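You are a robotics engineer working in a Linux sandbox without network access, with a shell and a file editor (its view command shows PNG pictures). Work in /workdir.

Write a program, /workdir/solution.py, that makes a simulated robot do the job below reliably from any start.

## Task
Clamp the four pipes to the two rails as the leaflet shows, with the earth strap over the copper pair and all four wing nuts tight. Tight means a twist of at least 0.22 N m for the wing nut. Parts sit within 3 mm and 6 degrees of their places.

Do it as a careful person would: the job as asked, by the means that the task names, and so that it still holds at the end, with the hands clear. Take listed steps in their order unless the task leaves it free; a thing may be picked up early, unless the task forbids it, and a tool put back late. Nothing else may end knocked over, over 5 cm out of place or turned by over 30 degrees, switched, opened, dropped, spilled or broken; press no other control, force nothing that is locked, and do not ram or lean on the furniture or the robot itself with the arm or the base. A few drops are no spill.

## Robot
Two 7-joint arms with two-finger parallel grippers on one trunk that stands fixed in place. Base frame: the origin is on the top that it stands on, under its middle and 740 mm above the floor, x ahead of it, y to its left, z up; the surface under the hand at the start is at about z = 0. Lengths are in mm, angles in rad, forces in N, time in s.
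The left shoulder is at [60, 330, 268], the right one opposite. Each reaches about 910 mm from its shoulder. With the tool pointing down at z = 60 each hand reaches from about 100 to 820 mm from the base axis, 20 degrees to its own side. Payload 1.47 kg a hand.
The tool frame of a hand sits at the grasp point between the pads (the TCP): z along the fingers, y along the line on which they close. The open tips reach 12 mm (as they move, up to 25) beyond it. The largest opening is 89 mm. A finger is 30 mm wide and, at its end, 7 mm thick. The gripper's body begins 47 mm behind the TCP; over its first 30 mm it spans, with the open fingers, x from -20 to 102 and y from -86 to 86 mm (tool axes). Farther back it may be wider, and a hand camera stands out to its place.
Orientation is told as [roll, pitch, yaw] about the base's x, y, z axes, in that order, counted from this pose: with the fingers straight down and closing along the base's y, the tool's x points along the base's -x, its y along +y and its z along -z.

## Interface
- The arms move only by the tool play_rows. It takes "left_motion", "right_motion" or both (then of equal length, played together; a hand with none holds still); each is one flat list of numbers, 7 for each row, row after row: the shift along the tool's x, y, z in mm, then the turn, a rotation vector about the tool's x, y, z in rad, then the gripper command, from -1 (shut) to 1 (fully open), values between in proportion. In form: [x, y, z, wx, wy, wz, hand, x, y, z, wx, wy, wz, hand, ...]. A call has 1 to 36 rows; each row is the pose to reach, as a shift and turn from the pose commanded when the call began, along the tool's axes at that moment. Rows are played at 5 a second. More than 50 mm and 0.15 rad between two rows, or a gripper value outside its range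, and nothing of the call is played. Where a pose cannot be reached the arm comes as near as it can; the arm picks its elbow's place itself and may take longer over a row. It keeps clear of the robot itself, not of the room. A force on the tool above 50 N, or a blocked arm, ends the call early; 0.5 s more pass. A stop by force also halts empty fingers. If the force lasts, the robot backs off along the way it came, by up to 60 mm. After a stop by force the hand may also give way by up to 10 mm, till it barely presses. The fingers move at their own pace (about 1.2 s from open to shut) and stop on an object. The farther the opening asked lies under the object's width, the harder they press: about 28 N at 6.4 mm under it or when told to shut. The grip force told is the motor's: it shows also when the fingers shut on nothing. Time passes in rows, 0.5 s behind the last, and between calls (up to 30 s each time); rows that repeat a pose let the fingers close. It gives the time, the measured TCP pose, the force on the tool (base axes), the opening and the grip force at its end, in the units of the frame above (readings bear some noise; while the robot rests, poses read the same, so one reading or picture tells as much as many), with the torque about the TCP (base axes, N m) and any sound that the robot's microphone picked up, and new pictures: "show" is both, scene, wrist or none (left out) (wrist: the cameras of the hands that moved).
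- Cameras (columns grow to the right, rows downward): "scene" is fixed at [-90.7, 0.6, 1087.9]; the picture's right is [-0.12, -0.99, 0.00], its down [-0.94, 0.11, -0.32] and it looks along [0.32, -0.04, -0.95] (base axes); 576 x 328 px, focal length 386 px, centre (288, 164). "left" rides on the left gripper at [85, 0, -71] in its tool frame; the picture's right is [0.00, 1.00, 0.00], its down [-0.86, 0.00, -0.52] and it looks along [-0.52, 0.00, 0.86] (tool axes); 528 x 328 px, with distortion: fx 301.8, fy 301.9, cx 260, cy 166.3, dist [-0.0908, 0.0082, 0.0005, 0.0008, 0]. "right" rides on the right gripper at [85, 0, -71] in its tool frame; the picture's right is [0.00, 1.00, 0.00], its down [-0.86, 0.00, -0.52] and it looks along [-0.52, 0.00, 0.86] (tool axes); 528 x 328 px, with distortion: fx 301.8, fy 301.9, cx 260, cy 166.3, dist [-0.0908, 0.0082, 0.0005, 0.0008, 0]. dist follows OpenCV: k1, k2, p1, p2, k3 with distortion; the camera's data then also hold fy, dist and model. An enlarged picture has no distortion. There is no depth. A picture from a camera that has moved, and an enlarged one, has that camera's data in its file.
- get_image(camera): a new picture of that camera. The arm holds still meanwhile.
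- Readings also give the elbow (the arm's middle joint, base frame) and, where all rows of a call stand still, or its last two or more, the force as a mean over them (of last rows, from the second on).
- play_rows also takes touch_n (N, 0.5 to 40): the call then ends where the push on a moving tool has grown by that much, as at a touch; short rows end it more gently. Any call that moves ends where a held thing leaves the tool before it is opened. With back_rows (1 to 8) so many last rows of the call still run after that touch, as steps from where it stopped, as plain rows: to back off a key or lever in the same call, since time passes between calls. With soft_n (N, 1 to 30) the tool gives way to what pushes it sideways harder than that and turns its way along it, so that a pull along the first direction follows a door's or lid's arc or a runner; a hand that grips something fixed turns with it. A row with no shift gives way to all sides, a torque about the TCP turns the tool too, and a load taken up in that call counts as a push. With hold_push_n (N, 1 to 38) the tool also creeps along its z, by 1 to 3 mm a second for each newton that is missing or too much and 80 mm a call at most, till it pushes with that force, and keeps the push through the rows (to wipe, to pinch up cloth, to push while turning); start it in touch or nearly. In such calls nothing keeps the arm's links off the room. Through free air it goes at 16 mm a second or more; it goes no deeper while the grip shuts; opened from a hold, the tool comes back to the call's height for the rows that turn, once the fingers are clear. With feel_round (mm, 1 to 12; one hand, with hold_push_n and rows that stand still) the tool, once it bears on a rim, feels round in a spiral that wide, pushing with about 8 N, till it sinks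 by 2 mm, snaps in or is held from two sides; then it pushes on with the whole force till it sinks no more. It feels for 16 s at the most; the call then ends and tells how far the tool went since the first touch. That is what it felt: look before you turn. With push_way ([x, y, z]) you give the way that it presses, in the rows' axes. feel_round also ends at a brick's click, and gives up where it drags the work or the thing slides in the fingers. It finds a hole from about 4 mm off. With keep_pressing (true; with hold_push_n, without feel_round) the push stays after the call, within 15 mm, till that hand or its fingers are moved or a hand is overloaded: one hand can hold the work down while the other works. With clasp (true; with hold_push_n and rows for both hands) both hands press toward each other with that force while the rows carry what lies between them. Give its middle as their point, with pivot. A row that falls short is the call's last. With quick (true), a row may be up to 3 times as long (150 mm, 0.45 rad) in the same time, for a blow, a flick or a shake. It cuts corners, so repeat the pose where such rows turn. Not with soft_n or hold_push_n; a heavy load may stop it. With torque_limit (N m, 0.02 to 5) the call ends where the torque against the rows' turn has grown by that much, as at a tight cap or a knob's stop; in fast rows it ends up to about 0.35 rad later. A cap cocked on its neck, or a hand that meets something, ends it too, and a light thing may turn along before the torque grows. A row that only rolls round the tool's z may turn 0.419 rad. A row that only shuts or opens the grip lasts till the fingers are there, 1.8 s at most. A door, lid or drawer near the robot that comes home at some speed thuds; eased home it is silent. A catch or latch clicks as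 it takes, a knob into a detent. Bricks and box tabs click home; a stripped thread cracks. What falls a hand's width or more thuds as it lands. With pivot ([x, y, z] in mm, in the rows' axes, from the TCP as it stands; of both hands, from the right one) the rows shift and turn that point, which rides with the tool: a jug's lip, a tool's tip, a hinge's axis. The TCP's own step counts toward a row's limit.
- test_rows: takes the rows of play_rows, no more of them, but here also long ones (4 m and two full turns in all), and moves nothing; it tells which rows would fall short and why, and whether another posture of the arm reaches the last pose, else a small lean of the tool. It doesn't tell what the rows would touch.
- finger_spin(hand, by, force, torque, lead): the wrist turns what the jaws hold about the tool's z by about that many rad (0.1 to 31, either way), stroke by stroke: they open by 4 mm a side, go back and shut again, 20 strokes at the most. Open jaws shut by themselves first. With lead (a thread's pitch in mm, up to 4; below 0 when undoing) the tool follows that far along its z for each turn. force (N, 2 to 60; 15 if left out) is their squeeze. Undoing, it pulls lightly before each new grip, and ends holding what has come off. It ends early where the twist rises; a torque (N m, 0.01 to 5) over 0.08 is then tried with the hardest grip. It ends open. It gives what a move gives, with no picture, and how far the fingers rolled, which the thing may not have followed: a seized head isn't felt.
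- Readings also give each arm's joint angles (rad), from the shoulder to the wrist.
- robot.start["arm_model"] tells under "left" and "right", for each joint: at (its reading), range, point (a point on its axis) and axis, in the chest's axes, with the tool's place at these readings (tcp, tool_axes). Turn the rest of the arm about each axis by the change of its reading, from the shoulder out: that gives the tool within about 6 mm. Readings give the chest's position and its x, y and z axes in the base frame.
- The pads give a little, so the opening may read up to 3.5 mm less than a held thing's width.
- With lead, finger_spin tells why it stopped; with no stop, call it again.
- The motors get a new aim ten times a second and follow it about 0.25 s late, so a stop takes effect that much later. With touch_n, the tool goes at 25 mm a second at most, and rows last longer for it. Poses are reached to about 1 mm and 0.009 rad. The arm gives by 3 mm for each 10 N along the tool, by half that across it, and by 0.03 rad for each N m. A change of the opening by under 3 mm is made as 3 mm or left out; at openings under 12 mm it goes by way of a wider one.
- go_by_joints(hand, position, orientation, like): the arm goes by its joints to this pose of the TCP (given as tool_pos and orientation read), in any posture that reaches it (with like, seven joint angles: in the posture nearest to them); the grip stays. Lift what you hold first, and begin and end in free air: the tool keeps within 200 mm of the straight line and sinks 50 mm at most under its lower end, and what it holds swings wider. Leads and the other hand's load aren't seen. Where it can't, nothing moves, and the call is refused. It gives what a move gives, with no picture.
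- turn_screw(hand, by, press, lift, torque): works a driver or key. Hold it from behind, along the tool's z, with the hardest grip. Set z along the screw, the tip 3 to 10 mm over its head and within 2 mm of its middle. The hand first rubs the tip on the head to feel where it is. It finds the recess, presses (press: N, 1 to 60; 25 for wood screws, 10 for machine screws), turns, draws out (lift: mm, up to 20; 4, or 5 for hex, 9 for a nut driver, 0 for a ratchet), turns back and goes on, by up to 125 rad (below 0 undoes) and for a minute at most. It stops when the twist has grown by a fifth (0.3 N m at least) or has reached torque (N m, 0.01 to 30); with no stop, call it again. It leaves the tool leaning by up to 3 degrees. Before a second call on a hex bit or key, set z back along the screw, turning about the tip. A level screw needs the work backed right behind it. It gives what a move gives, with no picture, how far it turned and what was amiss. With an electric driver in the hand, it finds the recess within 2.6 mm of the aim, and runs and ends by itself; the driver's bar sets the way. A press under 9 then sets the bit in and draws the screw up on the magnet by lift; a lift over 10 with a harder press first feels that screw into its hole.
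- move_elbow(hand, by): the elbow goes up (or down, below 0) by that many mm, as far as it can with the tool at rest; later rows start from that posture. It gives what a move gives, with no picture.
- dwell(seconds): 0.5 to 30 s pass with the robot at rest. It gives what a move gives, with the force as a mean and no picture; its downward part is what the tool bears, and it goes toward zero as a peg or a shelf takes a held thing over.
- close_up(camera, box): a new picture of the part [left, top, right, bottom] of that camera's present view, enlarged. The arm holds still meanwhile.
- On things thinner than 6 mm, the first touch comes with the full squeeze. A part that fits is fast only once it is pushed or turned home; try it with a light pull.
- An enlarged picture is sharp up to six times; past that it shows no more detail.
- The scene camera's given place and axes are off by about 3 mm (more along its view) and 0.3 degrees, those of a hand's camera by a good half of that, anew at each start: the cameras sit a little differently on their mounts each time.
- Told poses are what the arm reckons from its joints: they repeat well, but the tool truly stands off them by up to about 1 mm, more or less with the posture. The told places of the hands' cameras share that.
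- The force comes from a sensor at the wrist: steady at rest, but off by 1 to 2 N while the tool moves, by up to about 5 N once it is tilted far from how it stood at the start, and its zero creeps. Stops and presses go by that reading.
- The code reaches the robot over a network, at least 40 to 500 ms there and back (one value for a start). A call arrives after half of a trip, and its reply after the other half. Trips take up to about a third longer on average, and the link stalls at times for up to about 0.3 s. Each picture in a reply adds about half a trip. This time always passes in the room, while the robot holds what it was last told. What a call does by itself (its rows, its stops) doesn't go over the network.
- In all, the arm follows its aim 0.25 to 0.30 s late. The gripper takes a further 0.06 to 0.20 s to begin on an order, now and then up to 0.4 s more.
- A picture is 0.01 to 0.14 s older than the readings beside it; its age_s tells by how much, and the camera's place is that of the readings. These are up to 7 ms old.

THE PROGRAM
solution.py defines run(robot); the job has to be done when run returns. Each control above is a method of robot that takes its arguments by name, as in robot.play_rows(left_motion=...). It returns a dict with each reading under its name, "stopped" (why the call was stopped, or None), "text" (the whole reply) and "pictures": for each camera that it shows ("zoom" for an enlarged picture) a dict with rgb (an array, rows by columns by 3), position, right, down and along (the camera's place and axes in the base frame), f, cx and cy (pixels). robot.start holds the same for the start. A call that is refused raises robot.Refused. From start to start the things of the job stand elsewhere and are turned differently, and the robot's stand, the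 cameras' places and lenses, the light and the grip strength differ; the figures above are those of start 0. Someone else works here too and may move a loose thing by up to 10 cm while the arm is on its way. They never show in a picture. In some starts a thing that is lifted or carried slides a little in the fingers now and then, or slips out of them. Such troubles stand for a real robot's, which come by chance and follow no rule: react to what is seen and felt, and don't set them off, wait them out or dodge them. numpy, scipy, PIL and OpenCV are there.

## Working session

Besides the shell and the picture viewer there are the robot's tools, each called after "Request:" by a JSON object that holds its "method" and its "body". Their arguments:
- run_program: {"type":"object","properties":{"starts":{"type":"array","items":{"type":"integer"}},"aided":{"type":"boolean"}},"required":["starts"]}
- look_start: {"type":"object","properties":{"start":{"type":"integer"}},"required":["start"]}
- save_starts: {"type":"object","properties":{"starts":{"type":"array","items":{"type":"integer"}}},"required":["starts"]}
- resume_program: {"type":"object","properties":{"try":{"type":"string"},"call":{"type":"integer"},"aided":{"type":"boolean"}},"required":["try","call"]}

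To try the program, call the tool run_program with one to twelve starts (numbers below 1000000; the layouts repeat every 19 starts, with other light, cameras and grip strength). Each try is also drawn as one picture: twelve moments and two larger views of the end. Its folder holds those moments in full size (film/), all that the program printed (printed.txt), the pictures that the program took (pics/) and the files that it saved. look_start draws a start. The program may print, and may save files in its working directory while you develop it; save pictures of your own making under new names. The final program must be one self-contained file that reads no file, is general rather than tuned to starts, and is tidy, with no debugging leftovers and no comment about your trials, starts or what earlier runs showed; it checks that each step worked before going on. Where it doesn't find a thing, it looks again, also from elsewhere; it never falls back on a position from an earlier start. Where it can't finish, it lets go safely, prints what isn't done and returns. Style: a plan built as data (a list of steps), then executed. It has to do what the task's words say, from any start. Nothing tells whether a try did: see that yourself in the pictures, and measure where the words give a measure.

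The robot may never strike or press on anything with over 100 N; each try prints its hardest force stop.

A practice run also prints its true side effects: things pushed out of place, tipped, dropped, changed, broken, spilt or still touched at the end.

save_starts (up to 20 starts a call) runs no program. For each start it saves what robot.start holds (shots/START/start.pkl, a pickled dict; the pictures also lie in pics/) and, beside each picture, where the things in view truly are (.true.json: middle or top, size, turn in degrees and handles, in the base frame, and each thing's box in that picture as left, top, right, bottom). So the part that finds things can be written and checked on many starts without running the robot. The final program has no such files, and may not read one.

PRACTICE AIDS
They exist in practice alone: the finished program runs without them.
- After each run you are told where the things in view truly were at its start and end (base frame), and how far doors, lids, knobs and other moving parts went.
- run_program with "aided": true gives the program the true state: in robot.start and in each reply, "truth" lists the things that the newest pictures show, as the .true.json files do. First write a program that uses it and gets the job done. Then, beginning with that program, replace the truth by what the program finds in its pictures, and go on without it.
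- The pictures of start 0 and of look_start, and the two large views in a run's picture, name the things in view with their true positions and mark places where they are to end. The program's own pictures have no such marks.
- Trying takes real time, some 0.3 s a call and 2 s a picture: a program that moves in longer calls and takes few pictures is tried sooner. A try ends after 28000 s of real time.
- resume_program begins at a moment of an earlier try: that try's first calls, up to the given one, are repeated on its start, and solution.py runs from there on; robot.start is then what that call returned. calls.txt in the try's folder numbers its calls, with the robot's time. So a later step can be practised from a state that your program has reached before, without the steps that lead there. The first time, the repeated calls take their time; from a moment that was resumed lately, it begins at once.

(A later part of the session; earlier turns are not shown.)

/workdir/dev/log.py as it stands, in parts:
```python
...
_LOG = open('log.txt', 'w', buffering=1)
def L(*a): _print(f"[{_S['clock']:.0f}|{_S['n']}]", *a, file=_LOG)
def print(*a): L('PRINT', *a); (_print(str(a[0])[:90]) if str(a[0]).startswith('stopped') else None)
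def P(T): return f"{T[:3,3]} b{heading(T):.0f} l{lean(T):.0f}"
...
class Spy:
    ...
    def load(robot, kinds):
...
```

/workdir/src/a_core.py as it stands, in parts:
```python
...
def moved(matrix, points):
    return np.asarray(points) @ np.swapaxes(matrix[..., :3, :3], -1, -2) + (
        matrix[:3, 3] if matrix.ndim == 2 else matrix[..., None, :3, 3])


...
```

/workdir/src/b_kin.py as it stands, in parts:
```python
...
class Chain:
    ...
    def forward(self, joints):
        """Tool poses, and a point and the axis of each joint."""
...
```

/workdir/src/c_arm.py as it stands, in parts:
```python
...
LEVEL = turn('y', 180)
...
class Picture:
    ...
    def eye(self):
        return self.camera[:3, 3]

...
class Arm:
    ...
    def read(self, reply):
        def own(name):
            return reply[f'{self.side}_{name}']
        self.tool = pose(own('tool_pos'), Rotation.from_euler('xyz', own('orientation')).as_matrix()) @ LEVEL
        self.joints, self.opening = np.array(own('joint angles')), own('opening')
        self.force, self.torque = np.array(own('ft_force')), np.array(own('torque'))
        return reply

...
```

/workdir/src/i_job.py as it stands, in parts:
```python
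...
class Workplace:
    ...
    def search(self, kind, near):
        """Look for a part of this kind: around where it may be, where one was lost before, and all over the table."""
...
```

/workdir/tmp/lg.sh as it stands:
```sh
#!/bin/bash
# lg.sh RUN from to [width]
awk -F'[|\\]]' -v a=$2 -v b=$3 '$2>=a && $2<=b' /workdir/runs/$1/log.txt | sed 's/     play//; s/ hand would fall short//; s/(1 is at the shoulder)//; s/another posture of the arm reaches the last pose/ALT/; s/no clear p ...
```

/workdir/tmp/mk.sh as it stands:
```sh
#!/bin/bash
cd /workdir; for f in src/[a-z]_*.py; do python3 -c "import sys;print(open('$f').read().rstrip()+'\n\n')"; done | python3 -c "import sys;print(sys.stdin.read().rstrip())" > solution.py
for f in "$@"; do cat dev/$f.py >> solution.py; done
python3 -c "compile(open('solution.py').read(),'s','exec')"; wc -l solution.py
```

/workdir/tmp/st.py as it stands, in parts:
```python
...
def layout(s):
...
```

```bash
cd /workdir; tmp/lg.sh 042_start0 130 186 230 | head -40; echo; tmp/lg.sh 042_start4 660 745 230 | head -40; echo;  tmp/lg.sh 042_start6 60 275 250 | head -70
```

```text
[187|130]   load [ 0.6  0.3  0.2 -0.  -0.2 -0.1] borne 0.90 w30.0 
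[192|136]   stud [-0.1 -0.6  0. ] 0.44
[195|139]   stud [ 0.  -0.5  0. ] 0.54
[195|140]   load [ 0.7 -0.  -0.2 -0.1  0.1  0. ] borne 0.76 w30.0 
[199|142] r {'touch_n': 4} [275.  -57.3 119.6] F [ 0.2 -0.2  1. ] Tz -0.01 w 30.0 q7 -0.436 ['st 4: touch']
[199|142]   lowered over 63.6 (from 71.7) [-0.6  0.4]
[200|143] r {'touch_n': 6} [275.  -57.3 119.6] F [ 0.  -0.5  1. ] Tz -0.03 w 30.0 q7 -0.436 ['st 2: touch']
[200|144]   load [ 0.1 -0.  -0.  -0.  -0.1 -0. ] borne 0.80 w30.0 
[209|145] r {'hold_push_n': 6, 'feel_round': 4} [275.6 -58.5  56. ] F [ 0.  -0.6  1.1] Tz -0.01 w 30.0 q7 -0.384 ['the right tool went since the first touch: [0.6, -1.4, -63.3]', 'st 3: it sank and bears again, or is held from two
[209|145]   seated -0.1 [ 0.  -0.6  1.1]
[213|150]   confirm [-0.1  0.3 -1.3 -0.   0.   0. ] 0.88 
[213|150] PRINT done: large saddle on the near rail
[220|155] inspect large saddle [ 248.3 -373.    13.1] moved [-0.8 -0.4 -0.4] q0.95 up1.00 
[222|157] PICK large saddle right w 30.0 [ 248.3 -373.    35.5] b-88 l0 cost 3.8 direct
[224|158] r {'touch_n': 4} [ 248.2 -372.5   35.8] F [ 0.1 -0.4  0.2] Tz 0.0 w 45.6 q7 -1.693 
[227|161]   load [ 0.5  0.4 -0.1  0.  -0.6 -0.1] borne 0.98 w30.0 
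[235|185]   NO WAY right [405.7 -64.4 164.9] b90 l0 from [ 248.3 -373.   300. ] b-88 l0 [0.911, -0.688, -0.62, 2.306, 2.763, -1.435, -1.148]

[1023|678]   NO WAY left [392.1 -38.8  80.1] b26 l70 from [520.4 473.7 360. ] b153 l50 [0.696, -0.304, -0.66, 2.044, 2.323, -0.623, 0.22]
[1023|687]   NO WAY left [ 327.9 -101.6   80.1] b-154 l70 from [520.4 473.7 360. ] b153 l50 [0.696, -0.304, -0.66, 2.044, 2.323, -0.623, 0.22]
[1023|698]   NO WAY left [348.9 -33.7  80.1] b-4 l70 from [520.4 473.7 360. ] b153 l50 [0.696, -0.304, -0.66, 2.044, 2.323, -0.623, 0.22]
[1023|709]   NO WAY left [432.1 -38.8  80.1] b26 l70 from [520.4 473.7 360. ] b153 l50 [0.696, -0.304, -0.66, 2.044, 2.323, -0.623, 0.22]
[1023|720]   NO WAY left [410.2 -38.4  72.5] b-38 l10 from [520.4 473.7 360. ] b153 l50 [0.696, -0.304, -0.66, 2.044, 2.323, -0.623, 0.22]
[1023|731]   NO WAY left [450.2 -38.4  72.5] b-38 l10 from [520.4 473.7 360. ] b153 l50 [0.696, -0.304, -0.66, 2.044, 2.323, -0.623, 0.22]
[1023|742]   NO WAY left [370.2 -38.4  72.5] b-38 l10 from [520.4 473.7 360. ] b153 l50 [0.696, -0.304, -0.66, 2.044, 2.323, -0.623, 0.22]

[136|65] inspect small saddle [ 389.1 -518.4   10.6] moved [-0.7 -1.1 -0.4] q0.92 up1.00 
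[139|67] PICK small saddle right w 30.0 [ 390.6 -534.3   32.6] b-85 l0 cost 3.8 direct
[142|68] r {'touch_n': 4} [ 390.4 -534.1   32.4] F [ 0.  -0.9 -0.1] Tz 0.0 w 46.4 q7 0.913 
[145|71]   load [ 1.1  0.4 -0.6 -0.1 -0.5  0. ] borne 0.89 w30.0 
[188|102]   NO WAY right [ 226.4 -214.6  152.9] b-90 l0 from [338.7 187.9 417.3] b2 l68 [1.381, -0.182, -0.264, 2.124, 1.431, 0.225, -0.559]
[188|102] PRINT small saddle on the near rail: the right hand doesn't get to the seat
[188|102] PRINT small saddle on the near rail: the right hand doesn't get to the seat
[188|102] PRINT small saddle on the near rail: the right hand doesn't get to the seat
[198|106] r {'touch_n': 3} [471.1  84.1  33. ] F [ 0.2 -1.2  0.7] Tz 0.01 w 30.0 q7 -1.281 ['st 14: touch']
[201|108] SET DOWN [479.7  69.7  11. ]
[222|118] inspect small saddle [479.2  71.   10.6] moved [-0.5  1.2 -0.4] q0.97 up1.00 
[226|120] PICK small saddle left w 30.0 [479.2  71.   32.5] b-60 l0 cost 1.5 direct
[228|121] l {'touch_n': 4} [479.1  71.   32.7] F [0. 0. 0.] Tz 0.0 w 46.0 q7 -0.483 
[231|124]   load [-1.7  0.6 -1.   0.   0.6  0.2] borne 0.91 w30.0 
[241|132]   stud [0.5 0.9 0. ] 0.77
[244|135]   stud [0.8 1.1 0. ] 0.75
[244|136]   load [-0.  0. -0. -0. -0.  0.] borne 0.92 w30.0 
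[252|138] l {'touch_n': 4} [ 225.3 -199.5   54.1] F [0.  0.1 0.9] Tz -0.01 w 30.0 q7 -0.295 ['st 17: touch']
[252|138]   lowered over -0.5 (from 63.3) [-0.4  0. ]
[252|138]   seated -0.5 [0.  0.1 0.9]
[256|143]   confirm [ 0.6 -0.8 -0.9 -0.   0.2 -0. ] 0.99 
[256|143] PRINT done: small saddle on the near rail
[271|151] inspect small saddle [ 363.3 -621.    10.6] moved [-1.3 -1.9 -0.4] q0.93 up1.00 
[274|153] PICK small saddle right w 30.0 [ 363.3 -621.    32.6] b-98 l0 cost 1.6 direct
[276|154] r {'touch_n': 4} [ 363.9 -620.8   32. ] F [-0.1 -0.5  0.3] Tz 0.0 w 45.6 q7 0.983 
[280|157]   load [ 1.6  0.4 -1.   0.  -0.8 -0.1] borne 0.91 w30.0 
[280|158]    test right: row 1 (row 1: joint 7 at its end ; short by 110.0 mm and 0.768 rad; ALT)
[288|164]   stud [-0.1  0.1  0. ] 0.68
[291|167]   stud [ 0.1 -0.2  0. ] 0.75
[291|168]   load [ 0.1  0.1 -0.   0.1 -0.  -0.1] borne 0.96 w30.0 
[299|170] r {'touch_n': 4} [ 355.4 -197.    53.3] F [-0.3 -0.4  1.5] Tz 0.0 w 30.0 q7 -1.161 ['st 17: touch']
[299|170]   lowered over -0.7 (from 63.3) [-0. -0.]
[299|170]   seated -0.7 [-0.3 -0.4  1.5]
[304|175]   confirm [-0.4 -0.  -1.3 -0.1 -0.3  0.1] 0.98 
[304|175] PRINT done: small saddle on the far rail
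[308|177]    test right: row 1 (row 1: joint 2, 7 at its end ; short by 259.0 mm and 1.309 rad; ALT)
[315|181] inspect large saddle [  41.4 -680.5   12.8] moved [-4.  -0.3 -0.6] q0.85 up1.00 
[318|183] PICK large saddle right w 30.0 [  41.4 -680.5   35.6] b-102 l0 cost 3.1 direct
[320|184] r {'touch_n': 4} [  42.  -680.6   35.4] F [ 0.  -0.6  0.7] Tz 0.0 w 45.6 q7 0.154 
[324|187]   load [ 2.2  0.5 -1.3 -0.  -1.4 -0. ] borne 0.99 w30.0 
[324|188]    test right: row 1 (row 1: joint 2, 4 at its end ; short by 159.0 mm and 0.087 rad; ALT)
[355|219]   NO WAY right [ 226.3 -317.7  165.5] b-90 l1 from [560.7 -54.9 414.6] b-11 l68 [0.709, -0.232, -0.168, 2.183, 1.45, 0.223, -1.044]
[397|248]   NO WAY right [ 225.2 -314.5  165.5] b90 l1 from [555.3 -49.  418.5] b168 l68 [0.78, -0.244, -0.218, 2.185, 1.429, 0.215, 2.119]
[397|248] PRINT large saddle on the near rail: the right hand doesn't get to the seat
[397|248] PRINT large saddle on the near rail: the right hand doesn't get to the seat
[397|248] PRINT large saddle on the near rail: the right hand doesn't get to the seat
[409|253] r {'touch_n': 3} [522.2  70.1  36.5] F [ 0.  -0.8  0.2] Tz 0.0 w 30.0 q7 1.258 ['st 15: touch']
[412|255] SET DOWN [520.6  70.4  13.5]
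[415|258] inspect large saddle [521.9  70.2  12.9] moved [ 1.3 -0.3 -0.6] q0.89 up1.00 
[419|260] PICK large saddle right w 30.0 [519.4  71.6  35.3] b-30 l10 cost 4.5 direct
[422|261] r {'touch_n': 4} [519.3  71.9  35.2] F [-0.3 -0.8 -0.5] Tz 0.03 w 45.6 q7 1.428 
[426|264]   load [ 1.7  0.4 -1.2  0.  -0.8  0.1] borne 0.97 w30.0 
```

```bash
cd /workdir; sed -n 186,222p runs/042_start6/calls.txt | cut -c1-260; echo; sed -n 160,188p runs/042_start0/calls.txt | cut -c1-260
```

```text
186 376.7 s go_by_joints
187 382.8 s go_by_joints
188 384.1 s go_by_joints
189 387.2 s go_by_joints
190 392.5 s go_by_joints
191 393.8 s go_by_joints
192 396.9 s go_by_joints
193 401.5 s go_by_joints
194 402.9 s go_by_joints
195 403.4 s test_rows
196 404.6 s play_rows
197 408.6 s play_rows
198 410.1 s play_rows
199 411.7 s play_rows
200 413.6 s test_rows
201 414.9 s go_by_joints
202 415.3 s close_up
203 416.5 s test_rows
204 418.7 s play_rows
205 421.9 s play_rows
206 424.1 s play_rows
207 426.0 s play_rows
208 426.4 s close_up
209 427.2 s test_rows
210 428.8 s go_by_joints
211 432.1 s go_by_joints
212 435.8 s go_by_joints
213 439.0 s go_by_joints
214 444.9 s go_by_joints
215 446.2 s go_by_joints
216 450.2 s go_by_joints
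217 456.3 s go_by_joints
218 457.6 s go_by_joints
219 460.9 s go_by_joints
220 461.7 s test_rows
221 466.8 s go_by_joints
222 471.2 s go_by_joints

160 227.4 s play_rows
161 227.5 s close_up
162 227.8 s test_rows
163 229.0 s go_by_joints
164 230.7 s go_by_joints
165 232.9 s go_by_joints
166 235.2 s go_by_joints
167 235.6 s test_rows
168 238.1 s go_by_joints
169 240.7 s test_rows
170 244.1 s play_rows
171 246.4 s go_by_joints
172 351.3 s go_by_joints
173 351.5 s test_rows
174 352.4 s play_rows
175 356.0 s play_rows
176 357.3 s play_rows
177 358.6 s play_rows
178 364.1 s play_rows
179 364.2 s test_rows
180 366.2 s go_by_joints
181 370.0 s go_by_joints
182 371.0 s go_by_joints
183 371.1 s close_up
184 372.9 s go_by_joints
185 373.0 s close_up
186 377.9 s test_rows
187 380.2 s go_by_joints
188 380.3 s close_up
```

```bash
cd /workdir; cat dev/e14.py | head -60; grep -h "REFUSED" runs/04*/log.txt | head -5; cat tmp/st.py; python3 - <<'E'
import pickle
d=pickle.load(open('/workdir/shots/0/start.pkl','rb'))
for s in ('left','right'): print(d['arm_model'][s]['range'])
E
```

```text
def run(robot):
    robot = Spy(robot)
    place = Workplace(robot, [])
    L_, R_ = place.arms
    for arm in place.arms:
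        if arm.aim[2, 3] < 350: arm.go(raised(arm.aim, 350 - arm.aim[2, 3]))
    place.room.clutter = place.room.clutter * 0 + 40
    place.park(L_); place.park(R_); R_.set_grip(48); L(L_.joints.tolist())
    d = robot.get_image(camera='scene'); cv2.imwrite('scene.png', d['pictures']['scene']['rgb'][..., ::-1])
    rng = np.random.default_rng(0)
    for arm, c, azs in ((R_, L_.chain.shoulder, (-90, -60, -30, 0)), (R_, R_.chain.shoulder, (-60, 0, 45))):
      own = c is R_.chain.shoulder
      for i in range(14 if not own else 10):
        az, z, psi = rng.choice(azs), rng.choice((108, 108, 230)), rng.choice((-120, -60, 0, 60, 120))
        lam = rng.choice((0, 0, 20))
        def T(r): return shift(*c[:2]) @ turn('z', az) @ shift(r, 0, z) @ turn('y', lam) @ downward((0, 0, 0), psi)
        res = []
        for r in range(220 if not own else 180, 80, -15):
            (q,), (ok,) = arm.chain.postures(T(r))
            if not ok: res.append(f'{r}ik'); break
            if not res and not place.send(arm, T(r)): res.append('nostart'); break
            g = self_gaps(arm.chain, q[None], 48)[0]
            can = arm.can([T(r)]); done = arm.jump(T(r), q)
            res.append(f"{r}:{g:.0f}{'c' if can else ''}{'j' if done else ''}{'o' if turned_over(q) else ''}")
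            if not done: break
        L('RES', 'own' if own else 'oth', az, z, psi, lam, ' '.join(res[-4:]))
    _LOG.flush()
"""offline: load a saved state.  place,plan=state('033_start13',3)"""
import glob,pickle,io,zlib,base64,sys
import __main__ as M
src=''.join(open(f).read()+'\n\n' for f in sorted(glob.glob('/workdir/src/[a-z]_*.py')))
exec(compile(src,'sol','exec'),M.__dict__)
G=M.__dict__
G['np'].set_printoptions(precision=1,suppress=True,linewidth=200)
def named():
    d = {k: v for k, v in G.items() if isinstance(v, (G['Kind'], G['Shape']))}
    d.update({k+'.shape': v.shape for k, v in d.items() if isinstance(v, G['Kind'])})
    d.update({f'{k.name}.g{i}': g for k, gs in G['GRIPS'].items() for i, g in enumerate(gs)})
    return d
def state(run,n):
    names={**G,**named(),'robot':None}
    class Un(pickle.Unpickler):
        def persistent_load(s,k): return names[k]
    f=glob.glob(f'/workdir/runs/{run}/state{n:02d}_*.bin')[0]
    return Un(io.BytesIO(zlib.decompress(base64.b64decode(open(f).read())))).load()[0],G['make_plan']()
def P(T): return f"{T[:3,3]} b{G['heading'](T):.0f} l{G['lean'](T):.0f}"
def pics(run): return pickle.load(open(f'/workdir/runs/{run}/pics.pkl','rb'))
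def layout(s):
    class Fake: start=pickle.load(open(f'/workdir/shots/{s}/start.pkl','rb'))
    d=pickle.load(open(f'/workdir/tmp/lay/{s}.pkl','rb')); plan=G['make_plan']()
    place=G['Workplace'](Fake,[st.kind for st in plan if st.fetch]); kinds={k.name:k for k in place.kinds}
    for a in place.arms:
        a.aim=a.tool=a.parking; a.joints=a.chain.postures(a.aim)[0][0]
        if a.side in d['plates']: place.plates[a]=d['plates'][a.side]
    place.room.fixtures+=list(zip((G['RACK'],G['LEAFLET'],G['PLATE']),d['fix'])); place.room.clutter=d['clutter']
    place.room.loose=[G['Sighting'](kinds[k],p,q) for k,p,q in d['loose']]
    return place,plan
__all__=[k for k in {**G,**globals()} if not k.startswith('_')]
globals().update({k:v for k,v in G.items() if k not in globals()})
[[-3.05433, 3.05433], [-2.02458, 2.05949], [-3.05433, 3.05433], [-0.05236, 3.15905], [-3.05433, 3.05433], [-1.65806, 3.10669], [-3.05433, 3.05433]]
[[-3.05433, 3.05433], [-2.02458, 2.05949], [-3.05433, 3.05433], [-0.05236, 3.15905], [-3.05433, 3.05433], [-1.65806, 3.10669], [-3.05433, 3.05433]]
```

```bash
cd /workdir; cat > dev/e15.py <<'E'

def run(robot):
    raw = robot
    np.set_printoptions(precision=2)
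    class R: start = {**raw.start, **MODEL}; Refused = raw.Refused
    arm = Arm(R, 'right'); arm.robot = raw
    def J(q, tag=''):
        q = np.array(q, float); T = arm.chain.forward(q[None])[0][0]
        ang = Rotation.from_matrix((T @ LEVEL)[:3, :3]).as_euler('xyz'); q0 = arm.joints
        pts = arm.chain.forward(np.linspace(q0, q, 30))[0][:, :3, 3]
        dev = np.linalg.norm(pts - np.linspace(pts[0], pts[-1], 30), axis=1).max(); sink = min(pts[0, 2], pts[-1, 2]) - pts[:, 2].min()
        try:
            d = arm.read(raw.go_by_joints(hand='right', position=T[:3, 3].tolist(), orientation=ang.tolist(), like=q.tolist()))
            L(tag, 'OK', q, 'got', arm.joints - q, f'dev{dev:.0f} sink{sink:.0f}', d['clock']); return True
        except raw.Refused as e:
            L(tag, 'NO', q, P(T), f'dev{dev:.0f} sink{sink:.0f}', str(e)[:400]); return False
    q0 = arm.joints.copy(); L(q0)
    home = np.array([1.178, 0.05, 0, 1.7, 0, 1.39, q0[6]])
    for f in (1, 0.5, 0.25, 0.1):
        if J(q0 + f * (home - q0), f'f{f}'): J(q0, 'back')
    for i in range(7):
        for s in (0.6, -0.6):
            if J(q0 + s * np.eye(7)[i], f'j{i+1}'): J(q0, 'back')
    _LOG.flush()
E
python3 - <<'E' >> dev/e15.py
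import pickle
d=pickle.load(open('/workdir/shots/0/start.pkl','rb'))
print('MODEL =',repr({k:d[k] for k in ('arm_model',)}))
E
tmp/mk.sh log e15
```

```text
2295 solution.py
```

Request:
{"method": "resume_program", "body": {"try": "042_start0", "call": 171}}

```text
start 0: the program ran to its end; ended at 288 s after 32 calls; force stops 0; side effects: pc lower3 is still touched; picture: runs/043_start0/film.png
truly, at the start (base frame, mm): small clamp saddle middle [145.0, -122.0, 11.0], turned 8.0 degrees; small clamp top middle [332.0, -246.0, 11.0], turned 52.0 degrees; hot copper pipe middle [340.0, 203.0, 17.0], turned -90.0 degrees; small clamp saddle middle [230.0, -254.0, 11.0], turned 99.0 degrees; small clamp top middle [41.0, -119.0, 11.0], turned 77.0 degrees; cold copper pipe middle [340.0, 253.0, 17.0], turned -90.0 degrees; large clamp saddle middle [177.0, -467.0, 14.0], turned 122.0 degrees; large clamp top middle [374.0, -441.0, 13.0], turned -74.0 degrees; waste pipe middle [340.0, 308.0, 22.0], turned -90.0 degrees; large clamp saddle middle [248.0, -374.0, 14.0], turned -88.0 degrees; large clamp top middle [442.0, -229.0, 13.0], turned 57.0 degrees; waste pipe middle [340.0, 369.0, 22.0], turned -90.0 degrees; earth strap middle [180.0, 234.0, 10.0], turned -71.0 degrees; wing nut middle [421.0, 158.0, 7.0], turned -168.0 degrees; wing nut middle [451.0, 27.0, 7.0], turned 34.0 degrees; wing nut middle [29.0, -238.0, 7.0], turned 116.0 degrees
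truly, at the end (base frame, mm): small clamp saddle middle [275.0, 51.0, 32.0], turned -90.0 degrees; small clamp top middle [332.0, -246.0, 11.0], turned 52.0 degrees; hot copper pipe middle [340.0, 203.0, 17.0], turned -90.0 degrees; small clamp saddle middle [405.0, 51.0, 32.0], turned 90.0 degrees; small clamp top middle [41.0, -119.0, 11.0], turned 77.0 degrees; cold copper pipe middle [340.0, 253.0, 17.0], turned -90.0 degrees; large clamp saddle middle [275.0, -65.0, 35.0], turned -90.0 degrees; large clamp top middle [374.0, -441.0, 13.0], turned -74.0 degrees; waste pipe middle [340.0, 308.0, 22.0], turned -90.0 degrees; large clamp saddle middle [564.0, -328.0, 488.0], turned -77.0 degrees; large clamp top middle [442.0, -229.0, 13.0], turned 57.0 degrees; waste pipe middle [340.0, 369.0, 22.0], turned -90.0 degrees; earth strap middle [180.0, 234.0, 10.0], turned -71.0 degrees; wing nut middle [421.0, 158.0, 7.0], turned -168.0 degrees; wing nut middle [451.0, 27.0, 7.0], turned 34.0 degrees; wing nut middle [29.0, -238.0, 7.0], turned 116.0 degrees
```

```bash
cd /workdir; cut -c1-330 runs/043_start0/log.txt
```

```text
[0|0] [ 1.18 -0.36 -0.64  1.81  2.09 -0.88 -1.24]
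[0|0] f1 NO [ 1.18  0.05  0.    1.7   0.    1.39 -1.24] [249.33 126.69 326.45] b139 l0 dev316 sink0 it found no way there; nothing moved
[0|0] f0.5 NO [ 1.18 -0.15 -0.32  1.75  1.05  0.25 -1.24] [477.47 118.78 626.26] b103 l81 dev109 sink0 it found no way there; nothing moved
[0|0] f0.25 NO [ 1.18 -0.26 -0.48  1.78  1.57 -0.31 -1.24] [ 590.93 -121.52  633.99] b-65 l89 dev29 sink0 it found no way there; nothing moved
[0|0] f0.1 OK [ 1.18 -0.32 -0.57  1.8   1.88 -0.65 -1.24] got [ 0.    0.01 -0.   -0.01  0.02 -0.01 -0.02] dev5 sink0 240.6
[0|0] back OK [ 1.18 -0.36 -0.64  1.81  2.09 -0.88 -1.24] got [-0.02  0.    0.02  0.01  0.    0.01  0.  ] dev4 sink0 241.8
[0|0] j1 OK [ 1.78 -0.36 -0.64  1.81  2.09 -0.88 -1.24] got [-0.04  0.01  0.02 -0.    0.02  0.02 -0.01] dev22 sink0 244.2
[0|0] back OK [ 1.18 -0.36 -0.64  1.81  2.09 -0.88 -1.24] got [-0.02  0.    0.   -0.01  0.02  0.01 -0.02] dev21 sink0 245.7
[0|0] j1 OK [ 0.58 -0.36 -0.64  1.81  2.09 -0.88 -1.24] got [-0.    0.   -0.01 -0.01  0.01  0.01 -0.01] dev21 sink0 247.3
[0|0] back OK [ 1.18 -0.36 -0.64  1.81  2.09 -0.88 -1.24] got [-0.02  0.01  0.01 -0.01  0.02  0.01 -0.02] dev22 sink0 248.8
[0|0] j2 OK [ 1.18  0.24 -0.64  1.81  2.09 -0.88 -1.24] got [-0.04 -0.01  0.05 -0.   -0.01 -0.01  0.01] dev12 sink0 251.2
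[0|0] back OK [ 1.18 -0.36 -0.64  1.81  2.09 -0.88 -1.24] got [-0.02  0.01  0.01 -0.01  0.02  0.01 -0.01] dev14 sink0 252.9
[0|0] j2 NO [ 1.18 -0.96 -0.64  1.81  2.09 -0.88 -1.24] [ 482.68 -475.95  564.15] b-84 l74 dev15 sink0 it found no way there; nothing moved
[0|0] j3 OK [ 1.18 -0.36 -0.04  1.81  2.09 -0.88 -1.24] got [-0.01  0.    0.01 -0.    0.   -0.   -0.  ] dev23 sink0 255.5
[0|0] back OK [ 1.18 -0.36 -0.64  1.81  2.09 -0.88 -1.24] got [-0.02  0.01  0.01 -0.    0.01  0.01 -0.  ] dev23 sink0 257.9
[0|0] j3 OK [ 1.18 -0.36 -1.23  1.81  2.09 -0.88 -1.24] got [ 0.   -0.01  0.01  0.01 -0.01 -0.01  0.  ] dev23 sink0 259.6
[0|0] back OK [ 1.18 -0.36 -0.64  1.81  2.09 -0.88 -1.24] got [-0.02  0.01  0.01 -0.    0.01  0.01 -0.  ] dev23 sink0 262.1
[0|0] j4 OK [ 1.18 -0.36 -0.64  2.41  2.09 -0.88 -1.24] got [-0.04  0.01  0.03  0.    0.01  0.02 -0.01] dev20 sink0 263.6
[0|0] back OK [ 1.18 -0.36 -0.64  1.81  2.09 -0.88 -1.24] got [ 0.02 -0.01 -0.01  0.   -0.01 -0.01  0.  ] dev20 sink0 265.3
[0|0] j4 OK [ 1.18 -0.36 -0.64  1.21  2.09 -0.88 -1.24] got [ 0.03 -0.01 -0.01  0.01 -0.03 -0.01  0.  ] dev19 sink0 266.9
[0|0] back OK [ 1.18 -0.36 -0.64  1.81  2.09 -0.88 -1.24] got [-0.01  0.01  0.   -0.01  0.01  0.   -0.01] dev20 sink0 269.3
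[0|0] j5 OK [ 1.18 -0.36 -0.64  1.81  2.69 -0.88 -1.24] got [ 0.03 -0.01 -0.01 -0.   -0.02 -0.01  0.01] dev10 sink0 270.8
[0|0] back OK [ 1.18 -0.36 -0.64  1.81  2.09 -0.88 -1.24] got [-0.02  0.    0.01 -0.    0.01  0.01 -0.01] dev10 sink0 272.4
[0|0] j5 OK [ 1.18 -0.36 -0.64  1.81  1.49 -0.88 -1.24] got [-0.07  0.02  0.05  0.    0.02  0.03  0.  ] dev11 sink0 273.9
[0|0] back OK [ 1.18 -0.36 -0.64  1.81  2.09 -0.88 -1.24] got [-0.    0.   -0.   -0.01  0.01  0.   -0.01] dev11 sink0 275.5
[0|0] j6 OK [ 1.18 -0.36 -0.64  1.81  2.09 -0.28 -1.24] got [ 0.04 -0.02 -0.01  0.02 -0.11 -0.01  0.1 ] dev12 sink0 277.1
[0|0] back OK [ 1.18 -0.36 -0.64  1.81  2.09 -0.88 -1.24] got [-0.03  0.01  0.02 -0.    0.02  0.01 -0.01] dev12 sink0 278.6
[0|0] j6 OK [ 1.18 -0.36 -0.64  1.81  2.09 -1.48 -1.24] got [-0.05  0.01  0.04 -0.    0.02  0.02 -0.02] dev12 sink2 280.2
[0|0] back OK [ 1.18 -0.36 -0.64  1.81  2.09 -0.88 -1.24] got [-0.03  0.01  0.02  0.    0.    0.01  0.  ] dev11 sink1 281.7
[0|0] j7 OK [ 1.18 -0.36 -0.64  1.81  2.09 -0.88 -0.64] got [-0.05  0.01  0.03 -0.01  0.04  0.02 -0.03] dev0 sink0 283.3
[0|0] back OK [ 1.18 -0.36 -0.64  1.81  2.09 -0.88 -1.24] got [-0.01  0.    0.01  0.    0.    0.01  0.  ] dev0 sink0 284.9
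[0|0] j7 OK [ 1.18 -0.36 -0.64  1.81  2.09 -0.88 -1.84] got [ 0.01 -0.    0.    0.01 -0.02 -0.    0.01] dev0 sink0 286.5
[0|0] back OK [ 1.18 -0.36 -0.64  1.81  2.09 -0.88 -1.24] got [-0.03  0.01  0.01 -0.01  0.02  0.01 -0.02] dev0 sink0 288.1
```

```bash
cd /workdir/tmp; cat > t1.py <<'E'
from st import *
import re
place,plan=layout(0); ch=place.arms[1].chain
for l in open('../runs/043_start0/log.txt'):
    m=re.search(r'\] (\S+) (OK|NO) \[([^\]]*)\]',l)
    if m and m[1]!='back':
        q=np.array(m[3].split(),float); T,pts,_=ch.forward(q[None]); print(m[1],m[2],P(T[0]),'elbow',pts[0,3],'wrist',pts[0,5], 'cam',moved(T[0],(85,0,-71)))
E
python3 t1.py
```

```text
f1 NO [248.4 127.  326.5] b139 l0 elbow [  85.7 -268.   557.9] wrist [219.4  56.3 573.1] cam [184.6 183.1 397.5]
f0.5 NO [480.  118.1 626.2] b102 l81 elbow [  77.5 -331.2  565. ] wrist [304.1 -71.  629.9] cam [444.1  71.7 720.2]
f0.25 NO [ 591.6 -124.6  634.9] b-65 l89 elbow [  70.9 -367.3  563. ] wrist [ 335.1 -151.9  647.6] cam [ 541.8 -186.1  712.5]
f0.1 OK [ 583.8 -259.8  560.2] b-73 l76 elbow [  67.1 -387.2  559.9] wrist [ 349.6 -199.3  650.7] cam [ 532.5 -319.7  638.1]
j1 OK [459.6 -55.6 496.7] b-43 l61 elbow [ 104.  -385.9  556.9] wrist [254.  -82.6 650.7] cam [ 455.1 -131.   577.7]
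j1 OK [ 460.6 -602.9  496.7] b-112 l61 elbow [  23.9 -391.2  556.9] wrist [ 361.  -421.1  650.7] cam [ 388.8 -626.1  577.7]
j2 OK [ 581.6 -239.6  352. ] b-50 l59 elbow [ 131.2 -239.8  542.5] wrist [428.8 -68.1 469.9] cam [ 557.7 -245.3  459.9]
j2 NO [ 483.2 -478.4  561.5] b-84 l74 elbow [   6.8 -541.5  470.4] wrist [ 264.1 -467.7  697.7] cam [ 424.4 -568.7  587.2]
j3 OK [414.  -64.2 570.1] b-51 l72 elbow [  41.4 -380.9  560.6] wrist [180.3 -80.8 678.7] cam [ 390.2 -137.6  649.6]
j3 OK [ 501.4 -606.8  393.8] b-103 l50 elbow [  72.7 -429.1  548.3] wrist [ 421.3 -451.8  584.1] cam [ 444.2 -644.1  481.1]
j4 OK [ 443.5 -332.3  255.2] b-46 l38 elbow [  64.7 -401.   556.9] wrist [ 332.1 -201.2  447.8] cam [ 450.8 -364.1  361.1]
j4 OK [ 516.6 -410.4  744. ] b-99 l87 elbow [  64.7 -401.   556.9] wrist [ 284.4 -327.3  820.8] cam [ 434.4 -479.5  771.2]
j5 OK [ 483.7 -224.5  424.3] b-72 l44 elbow [  64.7 -401.   556.9] wrist [ 359.8 -235.3  650.7] cam [ 461.8 -320.   475.9]
j5 OK [ 570.3 -382.6  624.7] b-100 l86 elbow [  64.7 -401.   556.9] wrist [ 359.8 -235.3  650.7] cam [ 496.3 -398.   705.6]
j6 OK [ 602.8 -207.1  567.8] b-66 l82 elbow [  64.7 -401.   556.9] wrist [ 359.8 -235.3  650.7] cam [ 567.4 -298.8  619. ]
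j6 OK [ 422.1 -418.2  479.3] b-87 l49 elbow [  64.7 -401.   556.9] wrist [ 359.8 -235.3  650.7] cam [ 390.2 -441.7  582.8]
j7 OK [ 544.7 -329.1  496.7] b-97 l61 elbow [  64.7 -401.   556.9] wrist [ 359.8 -235.3  650.7] cam [ 473.5 -403.8  536.8]
j7 OK [ 544.7 -329.   496.7] b-41 l61 elbow [  64.7 -401.   556.9] wrist [ 359.8 -235.3  650.7] cam [ 518.2 -349.6  602.2]
```

```bash
cd /workdir; python3 - <<'E'
s=open('dev/e15.py').read()
a=s.index("    q0 = arm.joints.copy()"); b=s.index("    _LOG.flush()")
s=s[:a]+'''    rng = np.random.default_rng(1); n = 0
    lo, hi = np.array([-1.2, -1.3, -1.2, 0.7, -3, -1.55, -3]), np.array([1.3, 0.6, 1.2, 2.8, 3, 2.2, 3])
    while n < 500:
        q = np.clip(arm.joints + rng.normal(0, 1, 7) * (0.3, 0.3, 0.3, 0.3, 0.7, 0.5, 0.7), lo, hi)
        qs = np.linspace(arm.joints, q, 20); T, pts, _ = arm.chain.forward(qs); p = T[:, :3, 3]
        if p[:, 2].min() < 330 or p[:, 0].min() < 200 or p[:, 0].max() > 600 or p[:, 1].max() > 150 or pts[:, 5, 0].min() < 150 or pts[:, 5, 2].min() < 380: continue
        if np.linalg.norm(p - np.linspace(p[0], p[-1], 20), axis=1).max() > 120 or min(p[0, 2], p[-1, 2]) - p[:, 2].min() > 25: continue
        n += 1; J(q, 'r')
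'''+s[b:]
open('dev/e15.py','w').write(s)
E
tmp/mk.sh log e15
```

```text
2296 solution.py
```

Request:
{"method": "resume_program", "body": {"try": "042_start0", "call": 171}}

```text
start 0: the program ran to its end; ended at 1102 s after 500 calls; force stops 0; side effects: pc lower3 is still touched; picture: runs/044_start0/film.png
truly, at the start (base frame, mm): small clamp saddle middle [145.0, -122.0, 11.0], turned 8.0 degrees; small clamp top middle [332.0, -246.0, 11.0], turned 52.0 degrees; hot copper pipe middle [340.0, 203.0, 17.0], turned -90.0 degrees; small clamp saddle middle [230.0, -254.0, 11.0], turned 99.0 degrees; small clamp top middle [41.0, -119.0, 11.0], turned 77.0 degrees; cold copper pipe middle [340.0, 253.0, 17.0], turned -90.0 degrees; large clamp saddle middle [177.0, -467.0, 14.0], turned 122.0 degrees; large clamp top middle [374.0, -441.0, 13.0], turned -74.0 degrees; waste pipe middle [340.0, 308.0, 22.0], turned -90.0 degrees; large clamp saddle middle [248.0, -374.0, 14.0], turned -88.0 degrees; large clamp top middle [442.0, -229.0, 13.0], turned 57.0 degrees; waste pipe middle [340.0, 369.0, 22.0], turned -90.0 degrees; earth strap middle [180.0, 234.0, 10.0], turned -71.0 degrees; wing nut middle [421.0, 158.0, 7.0], turned -168.0 degrees; wing nut middle [451.0, 27.0, 7.0], turned 34.0 degrees; wing nut middle [29.0, -238.0, 7.0], turned 116.0 degrees
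truly, at the end (base frame, mm): small clamp saddle middle [275.0, 51.0, 32.0], turned -90.0 degrees; small clamp top middle [332.0, -246.0, 11.0], turned 52.0 degrees; hot copper pipe middle [340.0, 203.0, 17.0], turned -90.0 degrees; small clamp saddle middle [405.0, 51.0, 32.0], turned 90.0 degrees; small clamp top middle [41.0, -119.0, 11.0], turned 77.0 degrees; cold copper pipe middle [340.0, 253.0, 17.0], turned -90.0 degrees; large clamp saddle middle [275.0, -65.0, 35.0], turned -90.0 degrees; large clamp top middle [374.0, -441.0, 13.0], turned -74.0 degrees; waste pipe middle [340.0, 308.0, 22.0], turned -90.0 degrees; large clamp saddle middle [493.0, -237.0, 749.0], turned -100.0 degrees; large clamp top middle [442.0, -229.0, 13.0], turned 57.0 degrees; waste pipe middle [340.0, 369.0, 22.0], turned -90.0 degrees; earth strap middle [180.0, 234.0, 10.0], turned -71.0 degrees; wing nut middle [421.0, 158.0, 7.0], turned -168.0 degrees; wing nut middle [451.0, 27.0, 7.0], turned 34.0 degrees; wing nut middle [29.0, -238.0, 7.0], turned 116.0 degrees
```

```bash
cd /workdir; grep -c " OK " runs/044_start0/log.txt; grep -c " NO " runs/044_start0/log.txt; grep " NO " runs/044_start0/log.txt | cut -c9-120 | head -70
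```

```text
426
74
NO [ 1.19  0.57 -0.28  0.7   1.14 -1.23 -2.04] [463.42 -35.53 806.01] b130 l127 dev54 sink0 it found no way ther
NO [ 1.3  -0.17 -1.2   1.64  2.2  -1.11 -2.54] [ 499.6  -523.82  452.21] b-5 l50 dev6 sink0 it found no way ther
NO [ 0.74  0.03 -1.2   1.97  0.01 -1.44 -2.35] [ 477.5  -526.12  746.16] b23 l149 dev111 sink0 it found no way t
NO [ 0.58  0.4  -0.93  1.58  0.96 -1.4  -3.  ] [ 493.57 -545.76  722.06] b-10 l137 dev86 sink0 it found no way t
NO [-0.22 -1.03  0.33  2.74  3.    0.71 -0.09] [ 446.53 -256.5   535.73] b-42 l118 dev8 sink0 it found no way th
NO [ 0.69 -0.17  0.14  2.21  1.16 -0.07 -0.74] [510.3   37.99 405.37] b1 l65 dev14 sink0 it found no way there; 
NO [ 0.42 -0.28  0.31  1.92  0.81 -0.17 -0.79] [514.67  -3.35 681.53] b157 l93 dev27 sink0 it found no way there
NO [ 0.19 -0.32  0.65  2.12  2.37 -0.01 -0.08] [455.68  46.86 426.73] b-57 l74 dev15 sink3 it found no way there
NO [ 1.3   0.14 -0.84  1.85  1.51 -1.55 -0.81] [ 484.93 -362.17  564.63] b-172 l99 dev22 sink0 it found no way t
NO [ 1.02  0.23 -1.2   1.17  2.68 -1.55 -1.65] [ 424.75 -451.26  518.96] b-104 l43 dev21 sink0 it found no way t
NO [ 1.3  -0.27 -0.8   1.04  0.84 -0.17 -1.26] [ 460.89 -372.77 1027.78] b-174 l134 dev37 sink0 it found no way 
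NO [ 1.3  -0.38 -1.14  1.35  0.49 -1.11  0.58] [ 369.71 -637.31  905.43] b-132 l134 dev34 sink0 it found no way 
NO [ 0.6  -0.19 -1.2   1.6   3.   -1.22 -0.29] [ 355.7  -599.29  392.76] b163 l23 dev96 sink0 it found no way th
NO [ 0.68 -0.12 -1.19  1.44  2.78  0.05 -1.79] [ 570.13 -688.15  678.9 ] b-126 l103 dev24 sink0 it found no way 
NO [ 0.37 -0.4  -0.82  1.14  1.23 -0.23 -1.93] [ 215.89 -766.16  956.09] b113 l127 dev27 sink0 it found no way t
NO [ 0.39  0.16 -1.2   0.74  1.73 -0.27 -0.12] [ 336.95 -663.51  999.72] b-146 l132 dev19 sink0 it found no way 
NO [ 1.17 -0.69 -0.25  2.12  3.    0.9   2.08] [327.91 -49.03 813.73] b170 l148 dev79 sink0 it found no way ther
NO [ 1.3  -0.18 -0.76  1.71  3.    2.14 -3.  ] [ 327.48 -215.01  886.83] b-138 l148 dev53 sink0 it found no way 
NO [ 0.87  0.28 -1.2   0.96  1.95 -0.45 -3.  ] [ 570.73 -511.67  846.19] b62 l113 dev28 sink0 it found no way th
NO [ 0.48  0.34 -1.2   1.54  2.55 -0.35 -2.95] [ 523.91 -757.19  465.48] b15 l73 dev49 sink7 it found no way the
NO [-0.04  0.05 -1.16  1.05  3.   -0.8  -1.64] [ 239.5  -832.88  647.64] b-161 l73 dev14 sink0 it found no way t
NO [ 0.52 -0.35 -1.2   1.42  2.11 -0.01 -0.55] [ 374.97 -853.16  717.63] b-128 l105 dev28 sink0 it found no way 
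NO [ 1.3   0.47 -1.2   0.7   0.02 -0.38 -1.78] [ 382.53   58.92 1001.43] b87 l143 dev13 sink0 it found no way th
NO [ 1.3   0.02 -1.16  0.84  1.59  0.09 -0.37] [ 511.06 -306.71 1013.02] b-92 l131 dev44 sink0 it found no way t
NO [ 1.02 -0.22 -1.2   2.29  1.74  2.2  -0.21] [ 395.52 -196.39  548.01] b25 l128 dev70 sink0 it found no way th
NO [ 0.21  0.19  0.29  0.7   1.27  1.3  -0.61] [387.95  46.98 873.64] b5 l90 dev30 sink0 it found no way there; 
NO [-0.11  0.02  0.17  0.7  -1.42  2.2  -3.  ] [ 275.59 -559.82  779.2 ] b133 l58 dev24 sink0 it found no way th
NO [ 0.1   0.11  0.44  1.05 -1.65  1.4  -1.34] [ 585.74 -314.83  820.45] b31 l96 dev33 sink0 it found no way the
NO [-0.16 -0.63  0.31  2.34  1.57 -0.04 -1.08] [ 528.01 -323.71  530.43] b-62 l81 dev22 sink0 it found no way th
NO [-0.05  0.11 -0.17  1.6   1.39 -1.55 -2.2 ] [ 366.08 -643.45  643.74] b1 l101 dev78 sink0 it found no way the
NO [-0.4  -0.33  0.47  1.34  1.49 -0.44 -1.56] [ 442.47 -385.56  930.89] b162 l123 dev23 sink0 it found no way t
NO [-1.14 -0.14  0.17  1.87  3.   -0.27 -1.08] [ 357.33 -798.04  410.54] b-157 l65 dev21 sink0 it found no way t
NO [-0.67 -0.46  0.83  2.29  1.6  -1.08 -1.82] [ 421.74 -462.4   547.19] b38 l96 dev26 sink0 it found no way the
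NO [-1.14  0.24  0.61  0.7   0.84 -0.46 -0.54] [ 285.41 -736.33 1003.75] b168 l138 dev37 sink0 it found no way t
NO [-1.2   0.    1.1   0.7   1.6   0.51  0.1 ] [ 439.06 -312.49 1066.71] b-70 l132 dev57 sink0 it found no way t
NO [-1.06 -1.28  1.2   1.79  2.55 -1.55  0.79] [ 233.77 -190.51  522.58] b-151 l102 dev28 sink0 it found no way 
NO [-1.15  0.28  0.54  0.89  2.74 -1.55 -2.4 ] [ 331.74 -690.67  500.7 ] b-88 l29 dev13 sink0 it found no way th
NO [-1.2   0.6   1.    0.74  1.96 -1.07 -2.12] [ 432.43 -864.82  528.19] b-106 l63 dev12 sink0 it found no way t
NO [-1.2   0.14  0.85  0.91 -1.36 -0.52 -3.  ] [ 527.96 -384.9   944.73] b-75 l127 dev36 sink0 it found no way t
NO [-1.2  -0.04  0.47  1.16  0.26  0.16 -1.34] [ 459.09 -679.6   924.79] b59 l107 dev32 sink0 it found no way th
NO [-0.47 -0.15  1.14  0.87  0.68 -0.36 -0.54] [ 278.97 -140.51 1092.84] b-140 l150 dev23 sink1 it found no way 
NO [-1.09 -0.35  1.2   0.7   1.12 -0.5  -0.89] [ 214.26 -215.59 1100.98] b-171 l161 dev31 sink0 it found no way 
NO [-1.17  0.    0.98  0.79  1.97 -0.14 -3.  ] [ 473.61 -513.27  989.03] b96 l131 dev29 sink0 it found no way th
NO [-0.55  0.2   0.71  0.7   0.87  0.25 -2.19] [ 560.93 -357.78 1002.73] b116 l123 dev73 sink0 it found no way t
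NO [ 0.41  0.02  0.85  1.82  0.86 -0.95 -2.37] [402.37 112.48 679.74] b123 l111 dev49 sink0 it found no way ther
NO [-0.22  0.11  1.05  1.31  1.04 -0.49 -2.23] [586.5  -67.07 811.68] b124 l112 dev75 sink0 it found no way ther
NO [ 0.6  -0.    0.59  2.06  0.56 -1.47 -2.58] [350.24  34.21 682.8 ] b99 l134 dev24 sink0 it found no way there
NO [-0.05 -0.3   0.53  2.23  1.69 -1.55  2.07] [ 372.   -406.13  538.48] b7 l92 dev42 sink0 it found no way ther
NO [ 0.45 -0.02 -0.32  0.71  3.   -0.59  2.55] [ 523.05 -301.94  873.25] b112 l107 dev81 sink14 it found no way 
NO [-0.15  0.08 -0.73  0.7   2.08  1.   -0.4 ] [ 413.25 -462.51 1048.47] b-102 l129 dev117 sink0 it found no way
NO [-0.61  0.6  -0.41  1.26  0.79  0.41 -1.3 ] [ 558.84 -950.24  385.72] b10 l56 dev96 sink0 it found no way the
NO [-0.61  0.21  0.08  0.78  1.47 -0.91 -2.01] [ 298.03 -757.79  861.04] b91 l113 dev50 sink0 it found no way th
NO [-1.2   0.52  0.43  0.7  -0.17 -0.96 -0.08] [ 293.03 -730.97  951.16] b126 l167 dev28 sink0 it found no way t
NO [-0.44  0.18 -0.1   0.7  -0.58 -0.46 -2.54] [ 433.97 -423.33 1056.79] b-26 l149 dev25 sink0 it found no way t
NO [-0.11 -0.06 -1.03  1.03 -0.25  0.64 -2.17] [ 243.36 -839.79  873.14] b20 l87 dev77 sink0 it found no way the
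NO [-0.44  0.6  -0.08  0.7   1.83 -0.71 -3.  ] [ 545.41 -825.37  639.45] b24 l94 dev63 sink0 it found no way the
NO [-0.44  0.34 -0.65  0.96  1.1  -0.71 -1.63] [ 255.39 -821.39  889.19] b51 l129 dev46 sink0 it found no way th
NO [ 0.56  0.43 -0.89  1.34  1.38 -1.26 -2.56] [ 489.65 -579.53  705.7 ] b14 l117 dev48 sink0 it found no way th
NO [ 0.43 -0.08 -0.53  0.7   2.3  -0.38 -2.16] [ 423.   -514.07  979.16] b-169 l126 dev12 sink0 it found no way 
NO [ 0.68 -0.11 -0.64  1.01  1.83 -0.44 -1.37] [ 501.77 -520.81  898.47] b-140 l115 dev6 sink0 it found no way t
NO [ 0.22  0.17 -0.86  0.81  0.74 -1.06 -2.  ] [ 209.68 -533.71 1018.18] b53 l151 dev62 sink0 it found no way th
NO [ 0.05  0.27 -0.92  0.7   1.53 -0.32 -3.  ] [ 365.02 -681.56  986.64] b31 l133 dev19 sink0 it found no way th
NO [ 0.37  0.37 -1.04  1.5   1.78 -0.23 -3.  ] [ 578.83 -764.99  551.82] b38 l85 dev26 sink0 it found no way the
NO [ 0.26 -0.3  -0.88  1.32  0.39 -0.25 -2.87] [ 285.57 -738.39  960.95] b19 l126 dev36 sink0 it found no way th
NO [ 0.57 -0.1  -1.2   1.61 -0.54  0.3  -2.71] [ 560.8  -733.89  640.14] b144 l75 dev40 sink0 it found no way th
NO [ 0.07  0.46 -1.2   1.63 -1.52 -1.41 -0.66] [ 570.97 -540.39  429.88] b119 l66 dev73 sink0 it found no way th
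NO [ 1.19  0.04 -0.38  0.7  -3.    0.54 -1.48] [ 305.08  -61.72 1089.49] b-32 l168 dev24 sink0 it found no way t
NO [ 0.32 -0.03 -0.06  1.26 -1.93 -0.96 -1.63] [431.97   5.59 692.49] b-33 l85 dev94 sink0 it found no way there
NO [ 1.3  -0.03 -0.54  1.11  1.56  0.6  -3.  ] [401.19  84.4  904.12] b167 l113 dev38 sink7 it found no way ther
NO [ 0.97  0.17 -0.31  0.98  0.65  0.09 -0.41] [525.    36.53 905.05] b-112 l110 dev16 sink0 it found no way the
```

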